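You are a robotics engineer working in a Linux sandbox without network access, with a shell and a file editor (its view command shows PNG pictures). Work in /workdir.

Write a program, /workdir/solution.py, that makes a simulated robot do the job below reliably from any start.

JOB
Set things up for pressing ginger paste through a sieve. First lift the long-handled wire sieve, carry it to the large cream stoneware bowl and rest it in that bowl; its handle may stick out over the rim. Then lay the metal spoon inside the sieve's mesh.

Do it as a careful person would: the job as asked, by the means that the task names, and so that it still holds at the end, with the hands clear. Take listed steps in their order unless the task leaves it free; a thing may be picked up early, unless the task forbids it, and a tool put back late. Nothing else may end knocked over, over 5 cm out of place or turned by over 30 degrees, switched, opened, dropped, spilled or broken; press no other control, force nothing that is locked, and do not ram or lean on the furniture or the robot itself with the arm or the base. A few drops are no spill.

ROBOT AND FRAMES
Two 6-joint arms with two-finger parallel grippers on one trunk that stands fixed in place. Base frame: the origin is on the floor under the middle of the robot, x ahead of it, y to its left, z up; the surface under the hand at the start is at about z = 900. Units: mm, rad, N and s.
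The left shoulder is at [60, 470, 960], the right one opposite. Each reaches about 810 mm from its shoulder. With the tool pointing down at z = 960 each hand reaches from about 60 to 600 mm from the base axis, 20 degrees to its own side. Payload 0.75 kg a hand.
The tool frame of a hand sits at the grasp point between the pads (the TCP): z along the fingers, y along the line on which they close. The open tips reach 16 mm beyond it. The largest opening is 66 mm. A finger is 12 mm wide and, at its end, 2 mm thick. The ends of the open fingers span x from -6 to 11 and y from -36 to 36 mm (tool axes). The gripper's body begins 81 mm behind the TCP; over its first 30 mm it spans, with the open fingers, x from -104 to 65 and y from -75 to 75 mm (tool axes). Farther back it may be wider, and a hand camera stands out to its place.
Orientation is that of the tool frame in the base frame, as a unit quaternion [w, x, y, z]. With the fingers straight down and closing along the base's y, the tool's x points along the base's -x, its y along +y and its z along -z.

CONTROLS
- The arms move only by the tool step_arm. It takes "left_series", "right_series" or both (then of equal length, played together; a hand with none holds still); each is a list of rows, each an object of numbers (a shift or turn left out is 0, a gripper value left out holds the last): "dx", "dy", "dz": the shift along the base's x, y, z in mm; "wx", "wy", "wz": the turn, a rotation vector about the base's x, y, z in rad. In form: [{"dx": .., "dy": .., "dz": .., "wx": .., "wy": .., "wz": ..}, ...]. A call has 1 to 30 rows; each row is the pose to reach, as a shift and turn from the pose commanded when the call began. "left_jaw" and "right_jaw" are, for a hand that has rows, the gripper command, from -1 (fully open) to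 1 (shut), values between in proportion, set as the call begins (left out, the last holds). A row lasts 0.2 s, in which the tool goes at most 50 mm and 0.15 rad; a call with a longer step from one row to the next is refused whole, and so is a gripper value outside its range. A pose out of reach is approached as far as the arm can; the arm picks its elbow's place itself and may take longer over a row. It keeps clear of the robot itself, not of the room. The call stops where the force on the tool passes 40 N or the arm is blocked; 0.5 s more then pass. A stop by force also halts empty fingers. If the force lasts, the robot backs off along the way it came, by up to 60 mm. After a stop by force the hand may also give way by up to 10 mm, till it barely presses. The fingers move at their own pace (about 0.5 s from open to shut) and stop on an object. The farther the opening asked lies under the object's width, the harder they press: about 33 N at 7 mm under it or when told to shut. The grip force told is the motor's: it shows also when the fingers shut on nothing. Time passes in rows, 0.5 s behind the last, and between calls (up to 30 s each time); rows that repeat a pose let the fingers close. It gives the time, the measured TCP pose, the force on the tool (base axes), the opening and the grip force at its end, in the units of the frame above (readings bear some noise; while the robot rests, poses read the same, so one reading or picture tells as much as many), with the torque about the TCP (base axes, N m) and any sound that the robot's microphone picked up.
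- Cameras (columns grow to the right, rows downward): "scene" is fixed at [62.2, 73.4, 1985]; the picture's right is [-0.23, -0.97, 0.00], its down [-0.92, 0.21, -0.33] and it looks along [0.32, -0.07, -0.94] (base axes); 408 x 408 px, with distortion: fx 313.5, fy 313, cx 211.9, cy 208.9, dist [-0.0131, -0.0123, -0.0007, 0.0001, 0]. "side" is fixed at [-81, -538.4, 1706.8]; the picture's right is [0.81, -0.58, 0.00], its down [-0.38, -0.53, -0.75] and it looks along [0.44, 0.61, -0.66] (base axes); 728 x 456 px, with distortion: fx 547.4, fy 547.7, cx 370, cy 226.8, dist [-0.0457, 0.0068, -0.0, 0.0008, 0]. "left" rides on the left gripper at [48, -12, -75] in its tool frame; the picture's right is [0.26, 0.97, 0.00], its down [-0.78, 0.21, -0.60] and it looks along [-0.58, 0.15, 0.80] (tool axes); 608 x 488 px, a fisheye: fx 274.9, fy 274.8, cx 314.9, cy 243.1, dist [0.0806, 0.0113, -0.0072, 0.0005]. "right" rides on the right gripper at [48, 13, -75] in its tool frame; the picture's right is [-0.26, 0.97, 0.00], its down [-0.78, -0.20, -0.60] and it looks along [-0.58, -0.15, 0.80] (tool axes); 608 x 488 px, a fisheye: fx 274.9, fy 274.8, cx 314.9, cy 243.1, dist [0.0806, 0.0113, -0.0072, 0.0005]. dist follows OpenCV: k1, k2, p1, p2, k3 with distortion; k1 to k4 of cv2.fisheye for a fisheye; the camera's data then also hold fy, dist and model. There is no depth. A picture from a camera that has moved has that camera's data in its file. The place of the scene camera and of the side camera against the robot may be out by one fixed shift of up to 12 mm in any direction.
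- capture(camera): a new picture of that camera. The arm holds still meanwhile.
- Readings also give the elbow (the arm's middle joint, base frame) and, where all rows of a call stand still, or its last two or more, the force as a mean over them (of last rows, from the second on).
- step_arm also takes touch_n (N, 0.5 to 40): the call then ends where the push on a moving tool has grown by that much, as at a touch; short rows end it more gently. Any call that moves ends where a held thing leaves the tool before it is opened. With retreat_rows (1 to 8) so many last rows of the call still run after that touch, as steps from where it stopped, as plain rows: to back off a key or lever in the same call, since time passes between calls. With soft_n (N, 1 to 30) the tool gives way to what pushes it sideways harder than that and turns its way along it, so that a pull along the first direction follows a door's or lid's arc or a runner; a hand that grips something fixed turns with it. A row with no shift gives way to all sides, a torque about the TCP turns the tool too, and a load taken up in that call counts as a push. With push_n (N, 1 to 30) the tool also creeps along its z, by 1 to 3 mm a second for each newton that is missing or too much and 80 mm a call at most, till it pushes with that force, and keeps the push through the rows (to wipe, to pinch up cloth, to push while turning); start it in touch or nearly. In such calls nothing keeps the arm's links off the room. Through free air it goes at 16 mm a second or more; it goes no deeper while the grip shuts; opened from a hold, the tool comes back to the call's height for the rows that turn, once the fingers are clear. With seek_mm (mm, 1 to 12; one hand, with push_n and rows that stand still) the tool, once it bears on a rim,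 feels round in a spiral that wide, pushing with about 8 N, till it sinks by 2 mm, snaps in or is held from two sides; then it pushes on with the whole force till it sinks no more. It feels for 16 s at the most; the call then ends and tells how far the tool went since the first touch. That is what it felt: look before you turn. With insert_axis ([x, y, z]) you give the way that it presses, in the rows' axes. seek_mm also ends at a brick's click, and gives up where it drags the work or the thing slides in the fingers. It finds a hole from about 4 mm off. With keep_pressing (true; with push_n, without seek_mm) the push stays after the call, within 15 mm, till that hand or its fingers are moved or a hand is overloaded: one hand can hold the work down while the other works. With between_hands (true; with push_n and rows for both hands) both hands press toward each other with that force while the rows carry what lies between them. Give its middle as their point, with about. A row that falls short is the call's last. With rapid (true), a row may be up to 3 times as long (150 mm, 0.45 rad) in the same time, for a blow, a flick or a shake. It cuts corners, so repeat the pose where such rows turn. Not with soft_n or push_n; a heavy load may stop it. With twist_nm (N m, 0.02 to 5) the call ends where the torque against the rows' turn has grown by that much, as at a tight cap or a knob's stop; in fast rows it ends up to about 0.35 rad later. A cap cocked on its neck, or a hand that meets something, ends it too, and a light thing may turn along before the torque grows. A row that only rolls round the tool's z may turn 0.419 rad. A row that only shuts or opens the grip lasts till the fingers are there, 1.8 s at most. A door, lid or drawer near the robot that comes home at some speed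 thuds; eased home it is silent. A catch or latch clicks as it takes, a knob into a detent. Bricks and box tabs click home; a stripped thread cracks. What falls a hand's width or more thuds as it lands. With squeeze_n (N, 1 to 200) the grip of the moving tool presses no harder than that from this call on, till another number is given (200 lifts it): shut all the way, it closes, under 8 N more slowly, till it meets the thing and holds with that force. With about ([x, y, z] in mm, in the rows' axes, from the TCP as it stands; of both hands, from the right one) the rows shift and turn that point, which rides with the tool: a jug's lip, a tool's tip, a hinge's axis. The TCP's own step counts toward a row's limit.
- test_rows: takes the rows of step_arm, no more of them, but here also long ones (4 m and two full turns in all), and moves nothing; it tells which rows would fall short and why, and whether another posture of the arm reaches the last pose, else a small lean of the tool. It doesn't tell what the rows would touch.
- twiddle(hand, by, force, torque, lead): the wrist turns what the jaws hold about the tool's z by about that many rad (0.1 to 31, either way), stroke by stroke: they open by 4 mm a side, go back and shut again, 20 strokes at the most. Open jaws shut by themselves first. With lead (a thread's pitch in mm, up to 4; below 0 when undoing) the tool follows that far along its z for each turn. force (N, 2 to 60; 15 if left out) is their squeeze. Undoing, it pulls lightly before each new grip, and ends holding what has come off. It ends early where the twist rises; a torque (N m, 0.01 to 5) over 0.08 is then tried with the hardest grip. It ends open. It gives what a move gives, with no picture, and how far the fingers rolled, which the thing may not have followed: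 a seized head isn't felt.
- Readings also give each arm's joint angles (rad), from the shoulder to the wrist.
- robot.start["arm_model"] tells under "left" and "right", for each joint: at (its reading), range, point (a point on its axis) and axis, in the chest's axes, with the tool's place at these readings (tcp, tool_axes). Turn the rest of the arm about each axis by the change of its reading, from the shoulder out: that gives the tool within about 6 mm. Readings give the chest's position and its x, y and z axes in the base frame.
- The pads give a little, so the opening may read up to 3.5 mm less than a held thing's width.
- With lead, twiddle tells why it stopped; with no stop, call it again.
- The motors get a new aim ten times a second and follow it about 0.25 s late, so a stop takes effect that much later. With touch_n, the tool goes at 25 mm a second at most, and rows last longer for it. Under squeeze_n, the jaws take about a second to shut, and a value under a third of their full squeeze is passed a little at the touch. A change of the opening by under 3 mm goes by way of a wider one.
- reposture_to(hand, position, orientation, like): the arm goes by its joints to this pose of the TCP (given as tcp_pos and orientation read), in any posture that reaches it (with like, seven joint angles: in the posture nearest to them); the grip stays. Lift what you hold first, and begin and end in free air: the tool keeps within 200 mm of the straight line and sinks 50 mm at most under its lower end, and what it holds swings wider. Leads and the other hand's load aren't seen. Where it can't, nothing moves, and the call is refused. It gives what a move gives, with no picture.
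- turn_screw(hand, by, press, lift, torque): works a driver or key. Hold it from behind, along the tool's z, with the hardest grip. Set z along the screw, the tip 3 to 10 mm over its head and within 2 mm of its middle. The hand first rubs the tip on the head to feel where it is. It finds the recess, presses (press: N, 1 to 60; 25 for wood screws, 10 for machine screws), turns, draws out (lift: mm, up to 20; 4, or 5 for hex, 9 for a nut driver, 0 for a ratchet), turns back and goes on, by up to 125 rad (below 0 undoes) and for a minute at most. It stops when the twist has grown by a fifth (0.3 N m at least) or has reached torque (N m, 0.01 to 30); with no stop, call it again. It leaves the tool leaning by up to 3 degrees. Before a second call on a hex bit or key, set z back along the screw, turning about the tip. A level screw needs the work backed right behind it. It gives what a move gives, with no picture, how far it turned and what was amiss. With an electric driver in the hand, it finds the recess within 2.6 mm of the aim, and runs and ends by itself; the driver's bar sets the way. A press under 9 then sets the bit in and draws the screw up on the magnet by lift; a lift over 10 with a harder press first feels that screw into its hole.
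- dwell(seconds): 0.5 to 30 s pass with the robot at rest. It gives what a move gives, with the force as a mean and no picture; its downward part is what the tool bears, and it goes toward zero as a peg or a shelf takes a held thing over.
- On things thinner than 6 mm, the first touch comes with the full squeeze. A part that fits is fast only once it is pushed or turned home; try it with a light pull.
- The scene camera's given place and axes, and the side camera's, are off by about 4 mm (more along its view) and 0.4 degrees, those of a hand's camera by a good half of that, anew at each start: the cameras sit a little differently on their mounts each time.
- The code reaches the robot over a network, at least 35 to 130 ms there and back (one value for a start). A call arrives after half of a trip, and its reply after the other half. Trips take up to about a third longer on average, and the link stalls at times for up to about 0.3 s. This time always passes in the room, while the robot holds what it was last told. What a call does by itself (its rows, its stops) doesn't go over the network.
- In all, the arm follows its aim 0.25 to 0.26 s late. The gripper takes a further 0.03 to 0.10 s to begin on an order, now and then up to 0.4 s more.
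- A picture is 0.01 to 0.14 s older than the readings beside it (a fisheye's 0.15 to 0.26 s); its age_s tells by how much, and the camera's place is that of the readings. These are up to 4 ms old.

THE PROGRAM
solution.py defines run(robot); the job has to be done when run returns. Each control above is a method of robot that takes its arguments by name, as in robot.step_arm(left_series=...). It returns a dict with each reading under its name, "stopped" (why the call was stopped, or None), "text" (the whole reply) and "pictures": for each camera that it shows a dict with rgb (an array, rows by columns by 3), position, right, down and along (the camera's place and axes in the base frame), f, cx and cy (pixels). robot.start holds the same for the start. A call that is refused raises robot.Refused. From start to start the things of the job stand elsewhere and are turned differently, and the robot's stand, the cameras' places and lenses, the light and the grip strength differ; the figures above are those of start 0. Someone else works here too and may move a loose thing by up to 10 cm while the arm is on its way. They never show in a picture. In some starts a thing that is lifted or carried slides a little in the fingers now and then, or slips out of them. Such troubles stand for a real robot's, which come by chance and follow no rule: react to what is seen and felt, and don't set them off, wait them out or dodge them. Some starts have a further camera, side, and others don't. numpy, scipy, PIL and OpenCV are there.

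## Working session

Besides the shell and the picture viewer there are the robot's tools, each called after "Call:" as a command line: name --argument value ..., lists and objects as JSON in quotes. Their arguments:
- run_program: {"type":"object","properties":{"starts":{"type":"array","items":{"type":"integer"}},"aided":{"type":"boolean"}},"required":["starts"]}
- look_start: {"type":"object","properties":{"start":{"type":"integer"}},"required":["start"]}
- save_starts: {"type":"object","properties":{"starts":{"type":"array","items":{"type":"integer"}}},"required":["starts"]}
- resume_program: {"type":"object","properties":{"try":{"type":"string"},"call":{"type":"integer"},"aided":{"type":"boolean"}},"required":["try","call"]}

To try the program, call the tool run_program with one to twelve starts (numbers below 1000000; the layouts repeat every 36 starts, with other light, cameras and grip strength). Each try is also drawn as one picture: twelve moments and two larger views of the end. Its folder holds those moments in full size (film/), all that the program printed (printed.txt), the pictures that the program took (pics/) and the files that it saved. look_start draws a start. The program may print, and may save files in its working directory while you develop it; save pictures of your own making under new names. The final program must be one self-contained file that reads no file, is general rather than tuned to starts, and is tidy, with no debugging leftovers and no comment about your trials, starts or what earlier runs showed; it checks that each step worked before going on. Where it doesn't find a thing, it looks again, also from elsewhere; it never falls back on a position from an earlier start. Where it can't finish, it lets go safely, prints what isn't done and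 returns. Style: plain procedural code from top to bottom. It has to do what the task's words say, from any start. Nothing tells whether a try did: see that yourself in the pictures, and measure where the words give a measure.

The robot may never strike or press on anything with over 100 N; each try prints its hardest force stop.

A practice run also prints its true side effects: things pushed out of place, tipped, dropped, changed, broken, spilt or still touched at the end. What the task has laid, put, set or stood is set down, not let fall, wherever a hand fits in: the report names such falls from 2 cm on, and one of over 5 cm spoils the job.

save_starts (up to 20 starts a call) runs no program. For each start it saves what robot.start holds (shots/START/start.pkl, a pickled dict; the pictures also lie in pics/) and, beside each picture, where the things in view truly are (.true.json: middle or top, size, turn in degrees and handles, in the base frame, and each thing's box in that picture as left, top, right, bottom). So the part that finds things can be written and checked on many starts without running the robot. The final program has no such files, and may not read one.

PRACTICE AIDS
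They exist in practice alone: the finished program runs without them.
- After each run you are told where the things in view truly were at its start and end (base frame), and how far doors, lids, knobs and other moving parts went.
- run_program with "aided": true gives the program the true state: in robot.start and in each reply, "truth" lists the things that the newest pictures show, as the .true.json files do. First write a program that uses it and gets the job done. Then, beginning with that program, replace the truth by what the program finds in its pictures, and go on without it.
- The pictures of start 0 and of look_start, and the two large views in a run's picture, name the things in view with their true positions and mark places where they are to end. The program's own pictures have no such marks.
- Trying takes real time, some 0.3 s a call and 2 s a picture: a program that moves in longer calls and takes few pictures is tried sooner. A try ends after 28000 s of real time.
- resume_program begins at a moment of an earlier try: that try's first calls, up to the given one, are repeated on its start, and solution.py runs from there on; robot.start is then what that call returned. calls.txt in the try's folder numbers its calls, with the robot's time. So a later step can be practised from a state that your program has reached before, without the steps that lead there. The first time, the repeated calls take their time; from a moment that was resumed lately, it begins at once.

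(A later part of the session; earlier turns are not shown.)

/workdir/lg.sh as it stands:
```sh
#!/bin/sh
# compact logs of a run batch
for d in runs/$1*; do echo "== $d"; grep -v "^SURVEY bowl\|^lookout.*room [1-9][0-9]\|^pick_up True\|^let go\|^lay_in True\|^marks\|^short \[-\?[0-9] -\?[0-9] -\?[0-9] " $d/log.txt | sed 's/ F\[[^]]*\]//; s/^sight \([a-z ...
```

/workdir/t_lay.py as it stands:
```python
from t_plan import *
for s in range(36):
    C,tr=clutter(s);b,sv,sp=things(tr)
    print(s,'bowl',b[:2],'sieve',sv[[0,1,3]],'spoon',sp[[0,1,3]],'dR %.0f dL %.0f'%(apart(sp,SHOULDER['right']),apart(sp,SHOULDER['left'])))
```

```bash
cd /workdir && cp -r src v/src_034 && ./lg.sh 034_start122; ./lg.sh 034_start136 | head -60
```

```text
== runs/034_start122
SURVEY spoon 0.57 [-4 -5 -1 -0]
PLAN sieve cost 1.2 right [116 0 -7 180 22 0] via None
rest cost 0.7 [443 104 998 -125 22 0] hand [380 14 1035 55 23 -0]
  see bowl 0.64 err [-1 -10 -4 2 0 -1] pic 15
  see sieve 0.40 err [-3 -6 0 1 1 -2] pic 19
  see sieve 0.41 err [-3 3 0 1 0 -2] pic 23
light t44 r [399 -230 959 91 28 2] w22.2 g13
sq200 in hand [113 -0 -11 178 44 5] sieve [996 -89 16 2] t49 r [400 -227 1015 91 28 2] w22.0 g25
rest cost 0.4 [442 99 998 -125 25 0] hand [380 11 1041 55 20 -0]
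route room 5 top 1176
short [-18 -26 -2 -0 12 -0] of [380 11 1176 55 20 -0]
follow False 0.79 | 0.49 held [114 4 -5 180 49 1] pic 35
touch True t69 r [381 12 1041 55 20 0] w24.3 g10 dz 0
SURVEY spoon 0.58 [-4 -5 -1 -0]
PLAN spoon cost 10.8 right [0 0 16 10 52 0] via [407 -238 900 -101 0 0]
  see spoon 0.39 err [-2 -7 -1 -1 2 -2] pic 58
  see spoon 0.25 err [-1 -5 -3 -0 1 -1] pic 63
touch True t122 r [642 -55 916 15 52 -0] w42.4 g1 dz -0
shut t127 r [644 -57 915 14 53 0] w5.1 g25
route room -13 top 953
touch True t145 r [410 -238 922 -101 52 0] w5.3 g25 dz 6
short [-0 -0 -11 2 1 -2] of [410 -238 992 -101 52 1]
short [40 37 -143 4 6 -5] of [357 -292 1180 -106 43 8]
SURVEY spoon 0.41 [-1 -11 -1 2]
PLAN spoon cost 7.7 right [-12 0 16 160 44 0] via None
rest cost 5.5 [456 135 962 -123 -13 0] hand [461 142 980 57 57 0]
  see sieve 0.35 err [4 -5 -7 0 1 -0] pic 101
  see spoon 0.41 err [-3 -7 -2 -2 6 -12] pic 105
  see spoon 0.39 err [0 0 -3 -2 7 -11] pic 109
touch True t206 r [408 -224 917 54 45 0] w42.0 g0 dz 1
shut t211 r [407 -221 917 56 45 -1] w1.5 g25
rest cost 5.5 [463 129 962 -125 -13 0] hand [468 136 980 55 57 0]
follow False 0.80 | 0.58 held [-21 9 -1 168 -8 86] pic 124
touch True t233 r [468 134 979 55 58 -0] w1.5 g26 dz -1
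short [5 -2 -11 1 -1 -1] of [426 152 1180 -94 24 10]
in mesh 0.51 sieve 0.31 pic 146
END sieve [442 102 996 -127 18 -1] spoon [470 127 953 -113 -22 19] bowl [450 120]
== runs/034_start136
SURVEY spoon 0.51 [0 8 5 -0]
PLAN sieve cost 2.9 right [116 0 -7 180 22 0] via [423 -13 980 -176 -6 0]
  see sieve 0.39 err [-2 -9 0 0 2 -2] pic 14
  see sieve 0.42 err [1 6 0 -0 -1 -2] pic 19
  see sieve 0.36 err [1 3 0 -0 -1 -2] pic 23
light t44 r [400 -129 958 89 28 2] w22.2 g11
sq200 in hand [111 0 -11 175 43 7] sieve [998 -89 15 3] t49 r [401 -128 1016 89 28 2] w21.8 g27
route room 8 top 1190
SURVEY spoon 0.46 [1 6 5 -0]
PLAN sieve cost 0.2 left [116 0 -7 180 22 0] via None
rest cost 0.1 [435 232 998 150 25 0] hand [341 286 1041 -30 20 -0]
  see bowl 0.52 err [5 4 6 2 -2 -1] pic 61
  see sieve 0.50 err [-1 -5 0 -0 -1 -2] pic 64
  see sieve 0.47 err [9 -4 0 -1 -4 -1] pic 68
  see sieve 0.43 err [8 -5 0 -1 -5 -1] pic 72
light t126 l [309 -20 968 4 29 0] w23.8 g11
light t134 l [311 -21 951 4 28 1] w20.4 g10
sq200 in hand [103 4 -20 174 40 8] sieve [1003 -175 12 5] t139 l [312 -22 1006 4 28 1] w19.8 g27
short [-1 1 12 1 0 -1] of [312 -22 1040 4 28 1]
rest cost 0.1 [444 231 998 150 25 0] hand [350 285 1041 -30 20 -0]
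follow False 0.64 | 0.56 held [98 1 -17 178 39 5] pic 92
touch True t161 l [353 284 1044 -29 21 0] w20.2 g9 dz 4
SURVEY spoon 0.41 [-2 7 3 -0]
PLAN spoon cost 9.0 left [10 0 16 20 32 14] via None
rest cost 0.3 [390 260 985 -21 -43 0] hand [407 253 990 -21 -11 0]
route room -200 top 1260
  see sieve 0.34 err [-2 1 0 1 -0 -2] pic 116
  see spoon 0.36 err [14 -10 -0 -31 -3 -5] pic 120
SURVEY spoon 0.47 [0 6 5 -0]
PLAN spoon cost 8.5 left [10 0 16 20 32 14] via None
rest cost 0.3 [390 261 985 -23 -43 0] hand [407 254 990 -23 -11 0]
route room -200 top 1286
  see sieve 0.34 err [-1 -1 4 1 -0 -5] pic 135
  see spoon 0.35 err [17 3 -0 -32 -2 -4] pic 139
SURVEY spoon 0.07 | spoon 0.16 | spoon 0.24 [-61 128 -7 -0]
PLAN spoon cost 9.6 left [-70 0 16 10 52 0] via [448 -27 900 -22 0 0]
  see spoon 0.27 err [-24 -164 1 -5 0 -1] pic 160
SURVEY spoon 0.09 | spoon 0.17 | spoon 0.24 [-62 129 -6 -0]
PLAN spoon cost 31.5 left [-70 0 16 150 -8 -14] via [448 11 900 6 0 0]
  see spoon 0.23 err [-91 163 -1 -14 4 1] pic 181
route room -7 top 1150
  see spoon 0.07 err [7 -128 8 -6 2 -7] pic 188
SURVEY spoon 0.09 | spoon 0.15 | spoon 0.26 [-62 133 -6 -0]
PLAN spoon cost 10.9 left [-70 0 16 10 52 0] via [449 -5 900 -0 0 0]
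  see spoon 0.30 err [-21 177 -1 -1 -10 0] pic 208
SURVEY spoon 0.02 | spoon 0.15 | spoon 0.18 | spoon 0.17 | spoon 0.29 [-36 -161 -171 -0]
PLAN spoon cost 6.9 left [20 0 16 170 24 0] via None
rest cost 2.7 [442 239 977 164 3 0] hand [424 244 994 -16 21 0]
  see sieve 0.43 err [-1 -1 3 -0 -0 -2] pic 239
  see spoon 0.31 err [-31 166 1 166 -10 -3] pic 242
SURVEY spoon 0.13 | spoon 0.15 | spoon 0.18 | spoon 0.17 | spoon 0.29 [-36 -166 -172 -0]
PLAN spoon cost 27.0 left [10 0 16 -40 -8 -14] via None
rest cost 1.6 [426 230 979 77 -6 0] hand [429 241 994 77 -14 -0]
route room -200 top 1260
  see sieve 0.43 err [-1 -2 -1 1 -3 -5] pic 274
  see spoon 0.36 err [29 -108 -1 -167 -1 -4] pic 278
SURVEY spoon 0.07 | spoon 0.16 | spoon 0.15 | spoon 0.19 | spoon 0.18
END sieve [438 235 995 148 17 4] spoon [635 99 900 -87 0 0] bowl [450 221]
```

```bash
cd /workdir && grep -h "light\|sq200\|sq12\|touch\|rest cost" runs/034*/log.txt runs/026*/log.txt | cut -c1-170; python t_lay.py
```

```text
rest cost 0.7 [443 104 998 -125 22 0] hand [380 14 1035 55 23 -0]
light t44 r [399 -230 959 91 28 2] w22.2 g13 F[-4 -2 2]
sq200 in hand [113 -0 -11 178 44 5] sieve [996 -89 16 2] t49 r [400 -227 1015 91 28 2] w22.0 g25 F[2 2 -7]
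rest cost 0.4 [442 99 998 -125 25 0] hand [380 11 1041 55 20 -0]
touch True t69 r [381 12 1041 55 20 0] w24.3 g10 F[5 6 6] dz 0
touch True t122 r [642 -55 916 15 52 -0] w42.4 g1 F[-3 -1 7] dz -0
touch True t145 r [410 -238 922 -101 52 0] w5.3 g25 F[-0 -1 8] dz 6
rest cost 5.5 [456 135 962 -123 -13 0] hand [461 142 980 57 57 0]
touch True t206 r [408 -224 917 54 45 0] w42.0 g0 F[-1 -1 5] dz 1
rest cost 5.5 [463 129 962 -125 -13 0] hand [468 136 980 55 57 0]
touch True t233 r [468 134 979 55 58 -0] w1.5 g26 F[3 4 5] dz -1
rest cost 0.8 [406 137 998 -120 22 0] hand [351 42 1035 60 23 0]
light t47 r [396 -229 959 89 28 2] w22.7 g10 F[-2 0 2]
light t54 r [398 -226 954 89 28 2] w21.8 g10 F[2 -0 5]
sq200 in hand [108 -1 -15 179 41 1] sieve [1000 -89 13 -1] t58 r [398 -227 1009 89 28 2] w21.2 g31 F[7 2 -4]
rest cost 0.8 [405 136 998 -120 22 0] hand [350 41 1035 60 23 0]
touch True t81 r [351 42 1042 60 24 -0] w20.9 g11 F[9 13 11] dz 7
touch True t309 r [562 -84 924 -25 25 14] w42.3 g1 F[2 2 10] dz 8
touch True t332 r [410 -91 915 111 25 12] w1.1 g33 F[12 7 7] dz -1
rest cost 0.4 [372 92 985 51 -43 0] hand [383 106 990 51 -7 0]
touch True t405 l [424 -88 922 -64 37 -0] w41.8 g0 F[-6 10 5] dz 6
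rest cost 0.4 [355 97 985 51 -43 0] hand [366 111 990 51 -7 0]
touch True t434 l [366 111 1007 51 -7 -0] w0.2 g34 F[8 -6 7] dz 17
rest cost 1.9 [403 157 998 -120 19 0] hand [347 60 1029 60 26 0]
light t49 r [343 -180 958 90 28 0] w22.8 g10 F[-6 -6 1]
light t56 r [346 -177 956 90 28 -0] w22.4 g9 F[-4 -5 1]
light t64 r [344 -174 946 90 28 -1] w20.3 g10 F[3 -0 6]
sq200 in hand [107 -3 -22 177 36 4] sieve [1011 -89 8 4] t69 r [344 -173 1004 90 28 -0] w19.8 g32 F[-1 0 -12]
rest cost 2.0 [392 166 998 -120 19 0] hand [336 69 1029 60 26 0]
rest cost 7.3 [367 226 998 -115 13 0] hand [319 122 1017 65 32 -0]
touch True t101 r [318 120 1034 65 34 0] w19.5 g11 F[-3 -9 4] dz 16
touch True t213 r [544 -26 924 2 37 0] w42.1 g1 F[-6 -4 5] dz 8
touch True t238 r [425 -12 910 115 37 -3] w1.6 g33 F[15 10 9] dz -6
rest cost 0.3 [345 167 985 54 -43 0] hand [355 181 990 54 -11 0]
touch True t298 l [453 -36 918 -37 33 -0] w41.9 g0 F[0 0 8] dz 2
rest cost 0.3 [345 173 985 53 -43 0] hand [356 187 990 53 -11 -0]
touch True t325 l [352 190 991 53 -11 -1] w3.6 g33 F[6 -5 4] dz 1
light t44 r [400 -129 958 89 28 2] w22.2 g11 F[-3 -4 3]
sq200 in hand [111 0 -11 175 43 7] sieve [998 -89 15 3] t49 r [401 -128 1016 89 28 2] w21.8 g27 F[4 5 -6]
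rest cost 0.1 [435 232 998 150 25 0] hand [341 286 1041 -30 20 -0]
light t126 l [309 -20 968 4 29 0] w23.8 g11 F[-2 11 -0]
light t134 l [311 -21 951 4 28 1] w20.4 g10 F[1 -5 6]
sq200 in hand [103 4 -20 174 40 8] sieve [1003 -175 12 5] t139 l [312 -22 1006 4 28 1] w19.8 g27 F[5 -16 3]
rest cost 0.1 [444 231 998 150 25 0] hand [350 285 1041 -30 20 -0]
touch True t161 l [353 284 1044 -29 21 0] w20.2 g9 F[-0 0 5] dz 4
rest cost 0.3 [390 260 985 -21 -43 0] hand [407 253 990 -21 -11 0]
rest cost 0.3 [390 261 985 -23 -43 0] hand [407 254 990 -23 -11 0]
rest cost 2.7 [442 239 977 164 3 0] hand [424 244 994 -16 21 0]
rest cost 1.6 [426 230 979 77 -6 0] hand [429 241 994 77 -14 -0]
rest cost 0.3 [400 119 998 -120 25 0] hand [348 29 1049 60 21 0]
rest cost 0.3 [401 119 998 -120 25 0] hand [349 29 1049 60 21 0]
sq200 in hand [105 1 -6 175 47 5] sieve [998 -89 31 2] t104 r [395 -336 1047 90 16 1] w22.4 g27 F[2 1 -10]
rest cost 0.1 [407 103 998 -120 25 0] hand [355 13 1049 60 21 0]
touch True t127 r [356 17 1024 60 21 0] w22.7 g9 F[13 23 9] dz -25
touch True t183 r [590 -136 916 -1 37 1] w42.1 g0 F[-1 1 8] dz 0
touch False t204 r [411 -167 930 -62 37 0] w0.0 g25 F[-0 -2 -8] dz 14
rest cost 0.4 [365 85 985 43 -43 0] hand [367 86 1005 43 -7 0]
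touch True t262 l [403 -146 921 -36 39 -16] w41.6 g0 F[-7 11 4] dz 5
rest cost 0.5 [368 70 985 50 -43 0] hand [369 72 1005 50 -7 -0]
rest cost 0.5 [359 78 985 50 -43 0] hand [360 80 1005 50 -7 -0]
touch True t297 l [361 83 1002 51 -7 -0] w1.6 g28 F[16 -19 7] dz -3
rest cost 0.6 [443 104 998 -125 22 0] hand [382 17 1043 55 24 -0]
rest cost 0.6 [444 104 998 -125 22 0] hand [383 16 1043 55 24 -0]
sq200 in hand [112 0 -2 175 49 6] sieve [990 -88 18 3] t98 r [461 -255 1022 91 31 1] w25.3 g24 F[18 5 -0]
rest cost 0.6 [442 99 998 -125 22 0] hand [381 12 1043 55 24 -0]
rest cost 0.1 [441 123 998 140 25 0] hand [361 190 1049 -40 21 0]
rest cost 0.1 [441 123 998 140 25 0] hand [361 190 1049 -40 21 0]
rest cost 0.1 [441 123 998 140 25 0] hand [361 190 1049 -40 21 0]
rest cost 0.8 [406 137 998 -120 22 0] hand [352 44 1043 60 24 0]
rest cost 0.8 [406 137 998 -120 22 0] hand [352 44 1043 60 24 0]
rest cost 0.8 [406 137 998 -120 22 0] hand [352 44 1043 60 24 0]
sq200 in hand [124 3 5 174 38 7] sieve [990 -88 35 4] t152 r [451 -226 1065 89 4 -0] w25.4 g32 F[-17 -8 -10]
rest cost 0.7 [403 136 998 -120 22 0] hand [349 44 1043 60 24 0]
touch True t173 r [350 46 1042 60 24 -0] w25.7 g10 F[11 19 11] dz -2
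touch True t231 r [579 59 933 12 51 29] w66.1 g0 F[2 -0 10] dz 17
rest cost 13.2 [411 142 978 -164 -2 0] hand [391 136 993 16 46 -0]
touch True t304 l [639 56 969 -42 47 -0] w41.9 g0 F[-6 3 12] dz 53
rest cost 0.9 [436 106 981 32 -31 0] hand [434 105 1001 32 17 0]
rest cost 0.9 [435 106 981 32 -31 0] hand [434 105 1001 32 17 0]
rest cost 0.7 [437 142 971 -47 -12 0] hand [439 140 987 -47 -4 0]
rest cost 0.6 [452 96 983 77 -36 0] hand [456 113 990 -103 44 0]
rest cost 0.7 [435 106 981 32 -31 0] hand [442 111 994 32 9 0]
rest cost 4.4 [460 112 983 99 -26 0] hand [458 128 993 -81 58 0]
sq200 in hand [106 1 -3 176 49 4] sieve [993 -89 14 4] t155 r [479 -152 1016 91 35 -2] w24.4 g27 F[21 11 2]
rest cost 0.1 [435 236 998 150 25 0] hand [345 288 1049 -30 21 -0]
rest cost 0.1 [436 236 998 150 25 0] hand [345 289 1049 -30 21 -0]
rest cost 0.1 [436 236 998 150 25 0] hand [345 289 1049 -30 21 -0]
rest cost 0.1 [435 236 998 150 25 0] hand [345 288 1049 -30 21 -0]
rest cost 0.1 [436 236 998 150 25 0] hand [345 288 1049 -30 21 -0]
rest cost 0.1 [435 236 998 150 25 0] hand [345 288 1049 -30 21 -0]
rest cost 0.1 [436 235 998 150 25 0] hand [346 287 1049 -30 21 -0]
rest cost 0.1 [436 234 998 150 25 0] hand [345 287 1049 -30 21 -0]
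rest cost 0.1 [398 50 998 -125 25 0] hand [338 -35 1049 55 21 0]
rest cost 0.1 [398 50 998 -125 25 0] hand [338 -35 1049 55 21 0]
sq200 in hand [109 -1 -2 178 17 4] sieve [1046 -89 9 3] t99 r [363 -334 1061 90 7 1] w22.7 g32 F[6 3 -5]
rest cost 0.1 [388 59 998 -120 25 0] hand [336 -32 1049 60 21 0]
touch True t123 r [337 -29 1035 60 22 -0] w22.9 g9 F[4 7 10] dz -14
rest cost 1.6 [418 67 963 -137 -13 0] hand [424 73 981 43 45 0]
touch True t184 r [588 -46 925 79 32 -15] w41.9 g0 F[-4 -3 4] dz 9
rest cost 1.6 [407 80 963 -135 -13 0] hand [413 85 981 45 45 0]
touch True t208 r [411 84 980 45 45 0] w1.4 g33 F[7 13 5] dz -1
0 bowl [357. 147.] sieve [ 336. -139.  -87.] spoon [587. -62.  19.] dR 666 dL 749
1 bowl [400.  70.] sieve [ 350. -167.  -90.] spoon [579. -81. -94.] dR 649 dL 757
2 bowl [450. 120.] sieve [ 400. -117.  -90.] spoon [ 569. -116.   63.] dR 620 dL 776
3 bowl [450. 309.] sieve [450.  33. -90.] spoon [630.  70.   0.] dR 785 dL 696
4 bowl [367. 115.] sieve [ 350. -167.  -90.] spoon [ 515. -140.  -74.] dR 562 dL 761
5 bowl [400.  70.] sieve [ 350. -167.  -90.] spoon [ 582. -112.  180.] dR 633 dL 782
6 bowl [450.  20.] sieve [ 400. -217.  -90.] spoon [ 647. -118.   85.] dR 684 dL 831
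7 bowl [360. 114.] sieve [ 350. -167.  -90.] spoon [585. -90. -75.] dR 648 dL 768
8 bowl [375. 138.] sieve [ 350. -167.  -90.] spoon [592. -68.  78.] dR 667 dL 757
9 bowl [400.  20.] sieve [ 350. -217.  -90.] spoon [ 588. -164.  179.] dR 610 dL 825
10 bowl [400. 170.] sieve [350. -67. -90.] spoon [509. -68. 110.] dR 603 dL 701
11 bowl [406. 114.] sieve [ 400. -167.  -90.] spoon [ 580. -130.    0.] dR 621 dL 794
12 bowl [380. 134.] sieve [ 350. -167.  -90.] spoon [ 605.  -70. -169.] dR 676 dL 767
13 bowl [360. 117.] sieve [ 350. -167.  -90.] spoon [ 493. -162.  100.] dR 531 dL 766
14 bowl [450. 120.] sieve [ 400. -117.  -90.] spoon [642. -52.   5.] dR 717 dL 782
15 bowl [408. 153.] sieve [ 400. -117.  -90.] spoon [646.  28. 155.] dR 769 dL 734
16 bowl [400.  70.] sieve [ 350. -167.  -90.] spoon [561. -98.  90.] dR 624 dL 757
17 bowl [400.  20.] sieve [ 350. -217.  -90.] spoon [ 571. -145.  -95.] dR 606 dL 800
18 bowl [421. 150.] sieve [ 400. -117.  -90.] spoon [580. -80.   0.] dR 650 dL 757
19 bowl [362. 195.] sieve [350. -67. -90.] spoon [567.  47. -90.] dR 724 dL 660
20 bowl [400.  70.] sieve [ 350. -167.  -90.] spoon [579. -65. -93.] dR 658 dL 745
21 bowl [400.  20.] sieve [ 350. -217.  -90.] spoon [ 577. -157.  173.] dR 604 dL 813
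22 bowl [400. 170.] sieve [350. -67. -90.] spoon [641.   9. 163.] dR 753 dL 742
23 bowl [365.  59.] sieve [ 350. -217.  -90.] spoon [ 582. -157.    2.] dR 609 dL 816
24 bowl [400. 170.] sieve [350. -67. -90.] spoon [516. -69.  60.] dR 607 dL 706
25 bowl [375.  95.] sieve [ 350. -167.  -90.] spoon [ 530. -130.    0.] dR 580 dL 762
26 bowl [427.  95.] sieve [ 400. -167.  -90.] spoon [ 580. -130.    0.] dR 621 dL 794
27 bowl [400.  70.] sieve [ 350. -167.  -90.] spoon [568. -80.  87.] dR 640 dL 749
28 bowl [450. 220.] sieve [400. -17. -90.] spoon [635.  99. -87.] dR 809 dL 684
29 bowl [399. 145.] sieve [ 400. -117.  -90.] spoon [580. -80.   0.] dR 650 dL 757
30 bowl [353.  84.] sieve [ 350. -217.  -90.] spoon [ 531. -207.  104.] dR 539 dL 825
31 bowl [400.  70.] sieve [ 350. -167.  -90.] spoon [598. -80. -84.] dR 664 dL 769
32 bowl [368. 149.] sieve [ 350. -167.  -90.] spoon [ 522. -118.  -93.] dR 581 dL 748
33 bowl [364. 175.] sieve [ 350. -167.  -90.] spoon [ 541. -101. -135.] dR 606 dL 747
34 bowl [351.  88.] sieve [ 350. -167.  -90.] spoon [ 528. -118.  -92.] dR 586 dL 752
35 bowl [418. 252.] sieve [400. -17. -90.] spoon [580.  20.   0.] dR 714 dL 688
```

```bash
cd /workdir && sed -n 1,200p runs/034_start122/log.txt | grep -n "SURVEY\|short\|STOP\|let go\|route" | cut -c1-260; cat runs/034_start122/printed.txt | tail -5; grep -n "" runs/034_start122/calls.txt | sed -n 70,95p | cut -c1-200; ls runs/034_start122 runs/034_start122/film
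```

```text
1:SURVEY bowl 1.64 [1 -5 0 0] | sieve_in_bowl 0.52 [114 -131 87 22] | sieve 0.82 [4 -5 -1 0] | rea 1.5[582 -291] | jar 0.5[693 -207] | bot 0.3[734 -142] | tub 0.6[471 -486] | pan 1.5[723 186]
2:SURVEY spoon 0.57 [-4 -5 -1 -0]
15:route room 5 top 1176
16:short [-18 -26 -2 -0 12 -0] of [380 11 1176 55 20 -0]
20:let go t76 r [382 12 1108 55 31 0] w46.4 g0 F[1 1 -8]
21:SURVEY bowl 1.60 [6 -2 0 0] | sieve_in_bowl 0.83 [-0 -7 -0 -2] | sieve 0.58 [-56 93 -133 -38] | rea 1.5[581 -291] | jar 0.6[707 -206] | bot 0.3[735 -143] | tub 0.6[476 -487] | pan 1.4[721 199]
22:SURVEY spoon 0.58 [-4 -5 -1 -0]
30:route room -13 top 953
32:short [-0 -0 -11 2 1 -2] of [410 -238 992 -101 52 1]
33:let go t152 r [410 -238 980 -100 53 -1] w28.1 g0 F[2 2 -6]
34:short [40 37 -143 4 6 -5] of [357 -292 1180 -106 43 8]
35:SURVEY bowl 1.59 [6 -2 0 0] | sieve_in_bowl 0.81 [-3 -1 2 -2] | sieve 0.57 [-55 94 -132 -38] | rea 1.4[559 -291] | jar 0.5[691 -210] | bot 0.3[735 -144] | tub 0.6[478 -485] | pan 1.5[725 193]
36:SURVEY spoon 0.41 [-1 -11 -1 2]
52:let go t240 r [466 133 1045 54 64 0] w24.5 g0 F[3 5 -6]
53:short [3 8 3 0 0 -0] of [450 108 1180 52 75 2]
54:SURVEY bowl 1.57 [6 -2 0 0] | sieve_in_bowl 0.74 [-3 1 2 -2] | sieve 0.56 [-60 97 -131 -39] | rea 1.8[552 -292] | jar 0.6[691 -210] | bot 0.4[735 -144] | tub 0.6[467 -486] | pan 1.6[716 190]
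55:short [5 -2 -11 1 -1 -1] of [426 152 1180 -94 24 10]
Done: the sieve rests in the bowl and the spoon lies in its mesh.
70:70 127.1 s step_arm
71:71 128.5 s step_arm
72:72 129.8 s step_arm
73:73 131.0 s step_arm
74:74 135.8 s step_arm
75:75 137.2 s step_arm
76:76 138.2 s step_arm
77:77 139.2 s step_arm
78:78 140.3 s step_arm
79:79 141.3 s step_arm
80:80 143.3 s step_arm
81:81 145.2 s step_arm
82:82 146.8 s step_arm
83:83 149.4 s step_arm
84:84 151.4 s step_arm
85:85 152.4 s step_arm
86:86 153.8 s step_arm
87:87 154.7 s step_arm
88:88 155.7 s step_arm
89:89 159.8 s step_arm
90:90 159.9 s capture
91:91 160.0 s capture
92:92 161.6 s capture
93:93 161.8 s capture
94:94 174.1 s step_arm
95:95 175.5 s step_arm
runs/034_start122:
calls.txt
film
film.png
fit101.npz
fit105.npz
fit109.npz
fit15.npz
fit19.npz
fit23.npz
fit58.npz
fit63.npz
log.txt
pics
printed.txt
solution.py

runs/034_start122/film:
00_0s.png
01_17s.png
02_37s.png
03_57s.png
04_75s.png
05_97s.png
06_124s.png
07_147s.png
08_184s.png
09_206s.png
10_248s.png
11_268s.png
```

```bash
cd /workdir && sed -n 14,32p runs/034_start136/log.txt | cut -c1-200; cat film.py
```

```text
short [2 5 8 -0 0 1] of [307 -33 1180 -2 32 12]
SURVEY bowl 1.43 [-4 5 0 0] | sieve_in_bowl 0.40 [-9 -138 60 22] | sieve 1.16 [-1 7 0 0] | rea 1.6[572 -177] | jar 0.4[696 -97] | bot 0.6[725 -30] | tub 0.9[468 -381] | pan 1.3[710 306]
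SURVEY spoon 0.46 [1 6 5 -0]
PLAN sieve cost 0.2 left [116 0 -7 180 22 0] via None
rest cost 0.1 [435 232 998 150 25 0] hand [341 286 1041 -30 20 -0]
lookout [404 250 1141 -30 18 0] room 38
sight bowl 0.52 [455 224 1031 2 -2 -1] err [5 4 6 2 -2 -1] pic 61
marks bowl 0.65 [4 9 0 0] | bowl 0.56 [-161 -176 0 0]
lookout [287 -15 1073 6 30 0] room 38
sight sieve 0.50 [413 -14 980 -175 -8 -2] err [-1 -5 0 -0 -1 -2] pic 64
sight sieve 0.47 [424 -12 980 -176 -10 -1] err [9 -4 0 -1 -4 -1] pic 68
sight sieve 0.43 [422 -13 980 -176 -11 -1] err [8 -5 0 -1 -5 -1] pic 72
short [1 1 6 0 0 -1] of [308 -21 960 4 28 1]
light t126 l [309 -20 968 4 29 0] w23.8 g11 F[-2 11 -0]
light t134 l [311 -21 951 4 28 1] w20.4 g10 F[1 -5 6]
sq200 in hand [103 4 -20 174 40 8] sieve [1003 -175 12 5] t139 l [312 -22 1006 4 28 1] w19.8 g27 F[5 -16 3]
short [-1 1 12 1 0 -1] of [312 -22 1040 4 28 1]
pick_up True t140 l [311 -21 1052 4 29 -0] w19.8 g27 F[-9 31 -14]
rest cost 0.1 [444 231 998 150 25 0] hand [350 285 1041 -30 20 -0]
import sys,glob,cv2,numpy as np
from lib0 import tile
ims=[]
for a in sys.argv[2:]:
    r,idx=a.split(':');fs=sorted(glob.glob(f'runs/{r}/film/*.png'))
    for i in eval(f'[{idx}]'):
        im=cv2.imread(fs[i]);im=cv2.resize(im,(400,400));cv2.putText(im,r[4:]+' '+fs[i].split('/')[-1][:-4],(4,16),0,0.5,(0,255,255),1);ims.append(im)
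cv2.imwrite('v/b.png',tile(ims,int(sys.argv[1])))
```

View /workdir/runs/034_start122/film/07_147s.png

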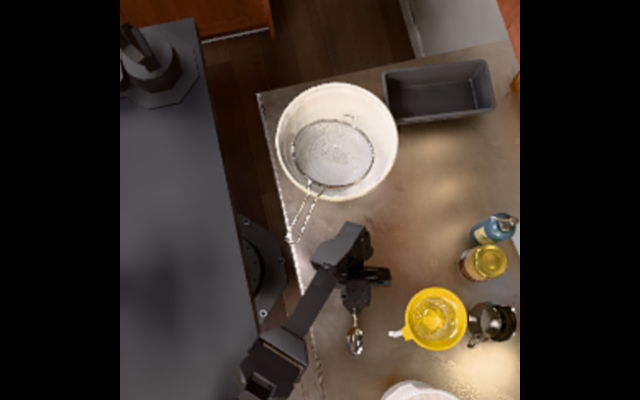

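```bash
cd /workdir && cat fits.py; python fits.py 034_start136 "[120,139]" 2; grep -n "lookout\|sight spoon" runs/034_start136/log.txt | sed -n 7,14p | cut -c1-150
```

```text
from dl import *
run=glob.glob(f'runs/{sys.argv[1]}*')[0];ims=[]
caps=[int(l.split()[0]) for l in open(run+'/calls.txt') if 'capture' in l]
files=[f for f in sorted(glob.glob(run+'/pics/*.png')) if '/000_' not in f]
def pic(n): return loadpic(files[caps.index(n)])
if __name__=='__main__':
  for n in eval(sys.argv[2]):
    c=pic(n);items=[]
    if os.path.exists(f'{run}/fit{n}.npz'):
        z=np.load(f'{run}/fit{n}.npz');items=[(z['model'],z['pose'])]
    ims.append(label(draw(c,items,float(sys.argv[4]) if len(sys.argv)>4 else 1),str(n)))
  save('a',tile(ims,int(sys.argv[3])))
52:lookout [443 236 1114 -23 -6 0] room 38
56:lookout [584 137 1041 -42 30 0] room 28
57:sight spoon 0.35 [652 102 900 -119 -2 -4] err [17 3 -0 -32 -2 -4] pic 139
62:lookout [567 316 1071 -84 24 0] room 31
63:sight spoon 0.27 [611 295 901 -92 0 -1] err [-24 -164 1 -5 0 -1] pic 160
67:lookout [515 200 1071 37 24 0] room 38
68:sight spoon 0.23 [544 262 899 -101 4 1] err [-91 163 -1 -14 4 1] pic 181
70:sight spoon 0.07 [642 331 908 -93 2 -7] err [7 -128 8 -6 2 -7] pic 188
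```

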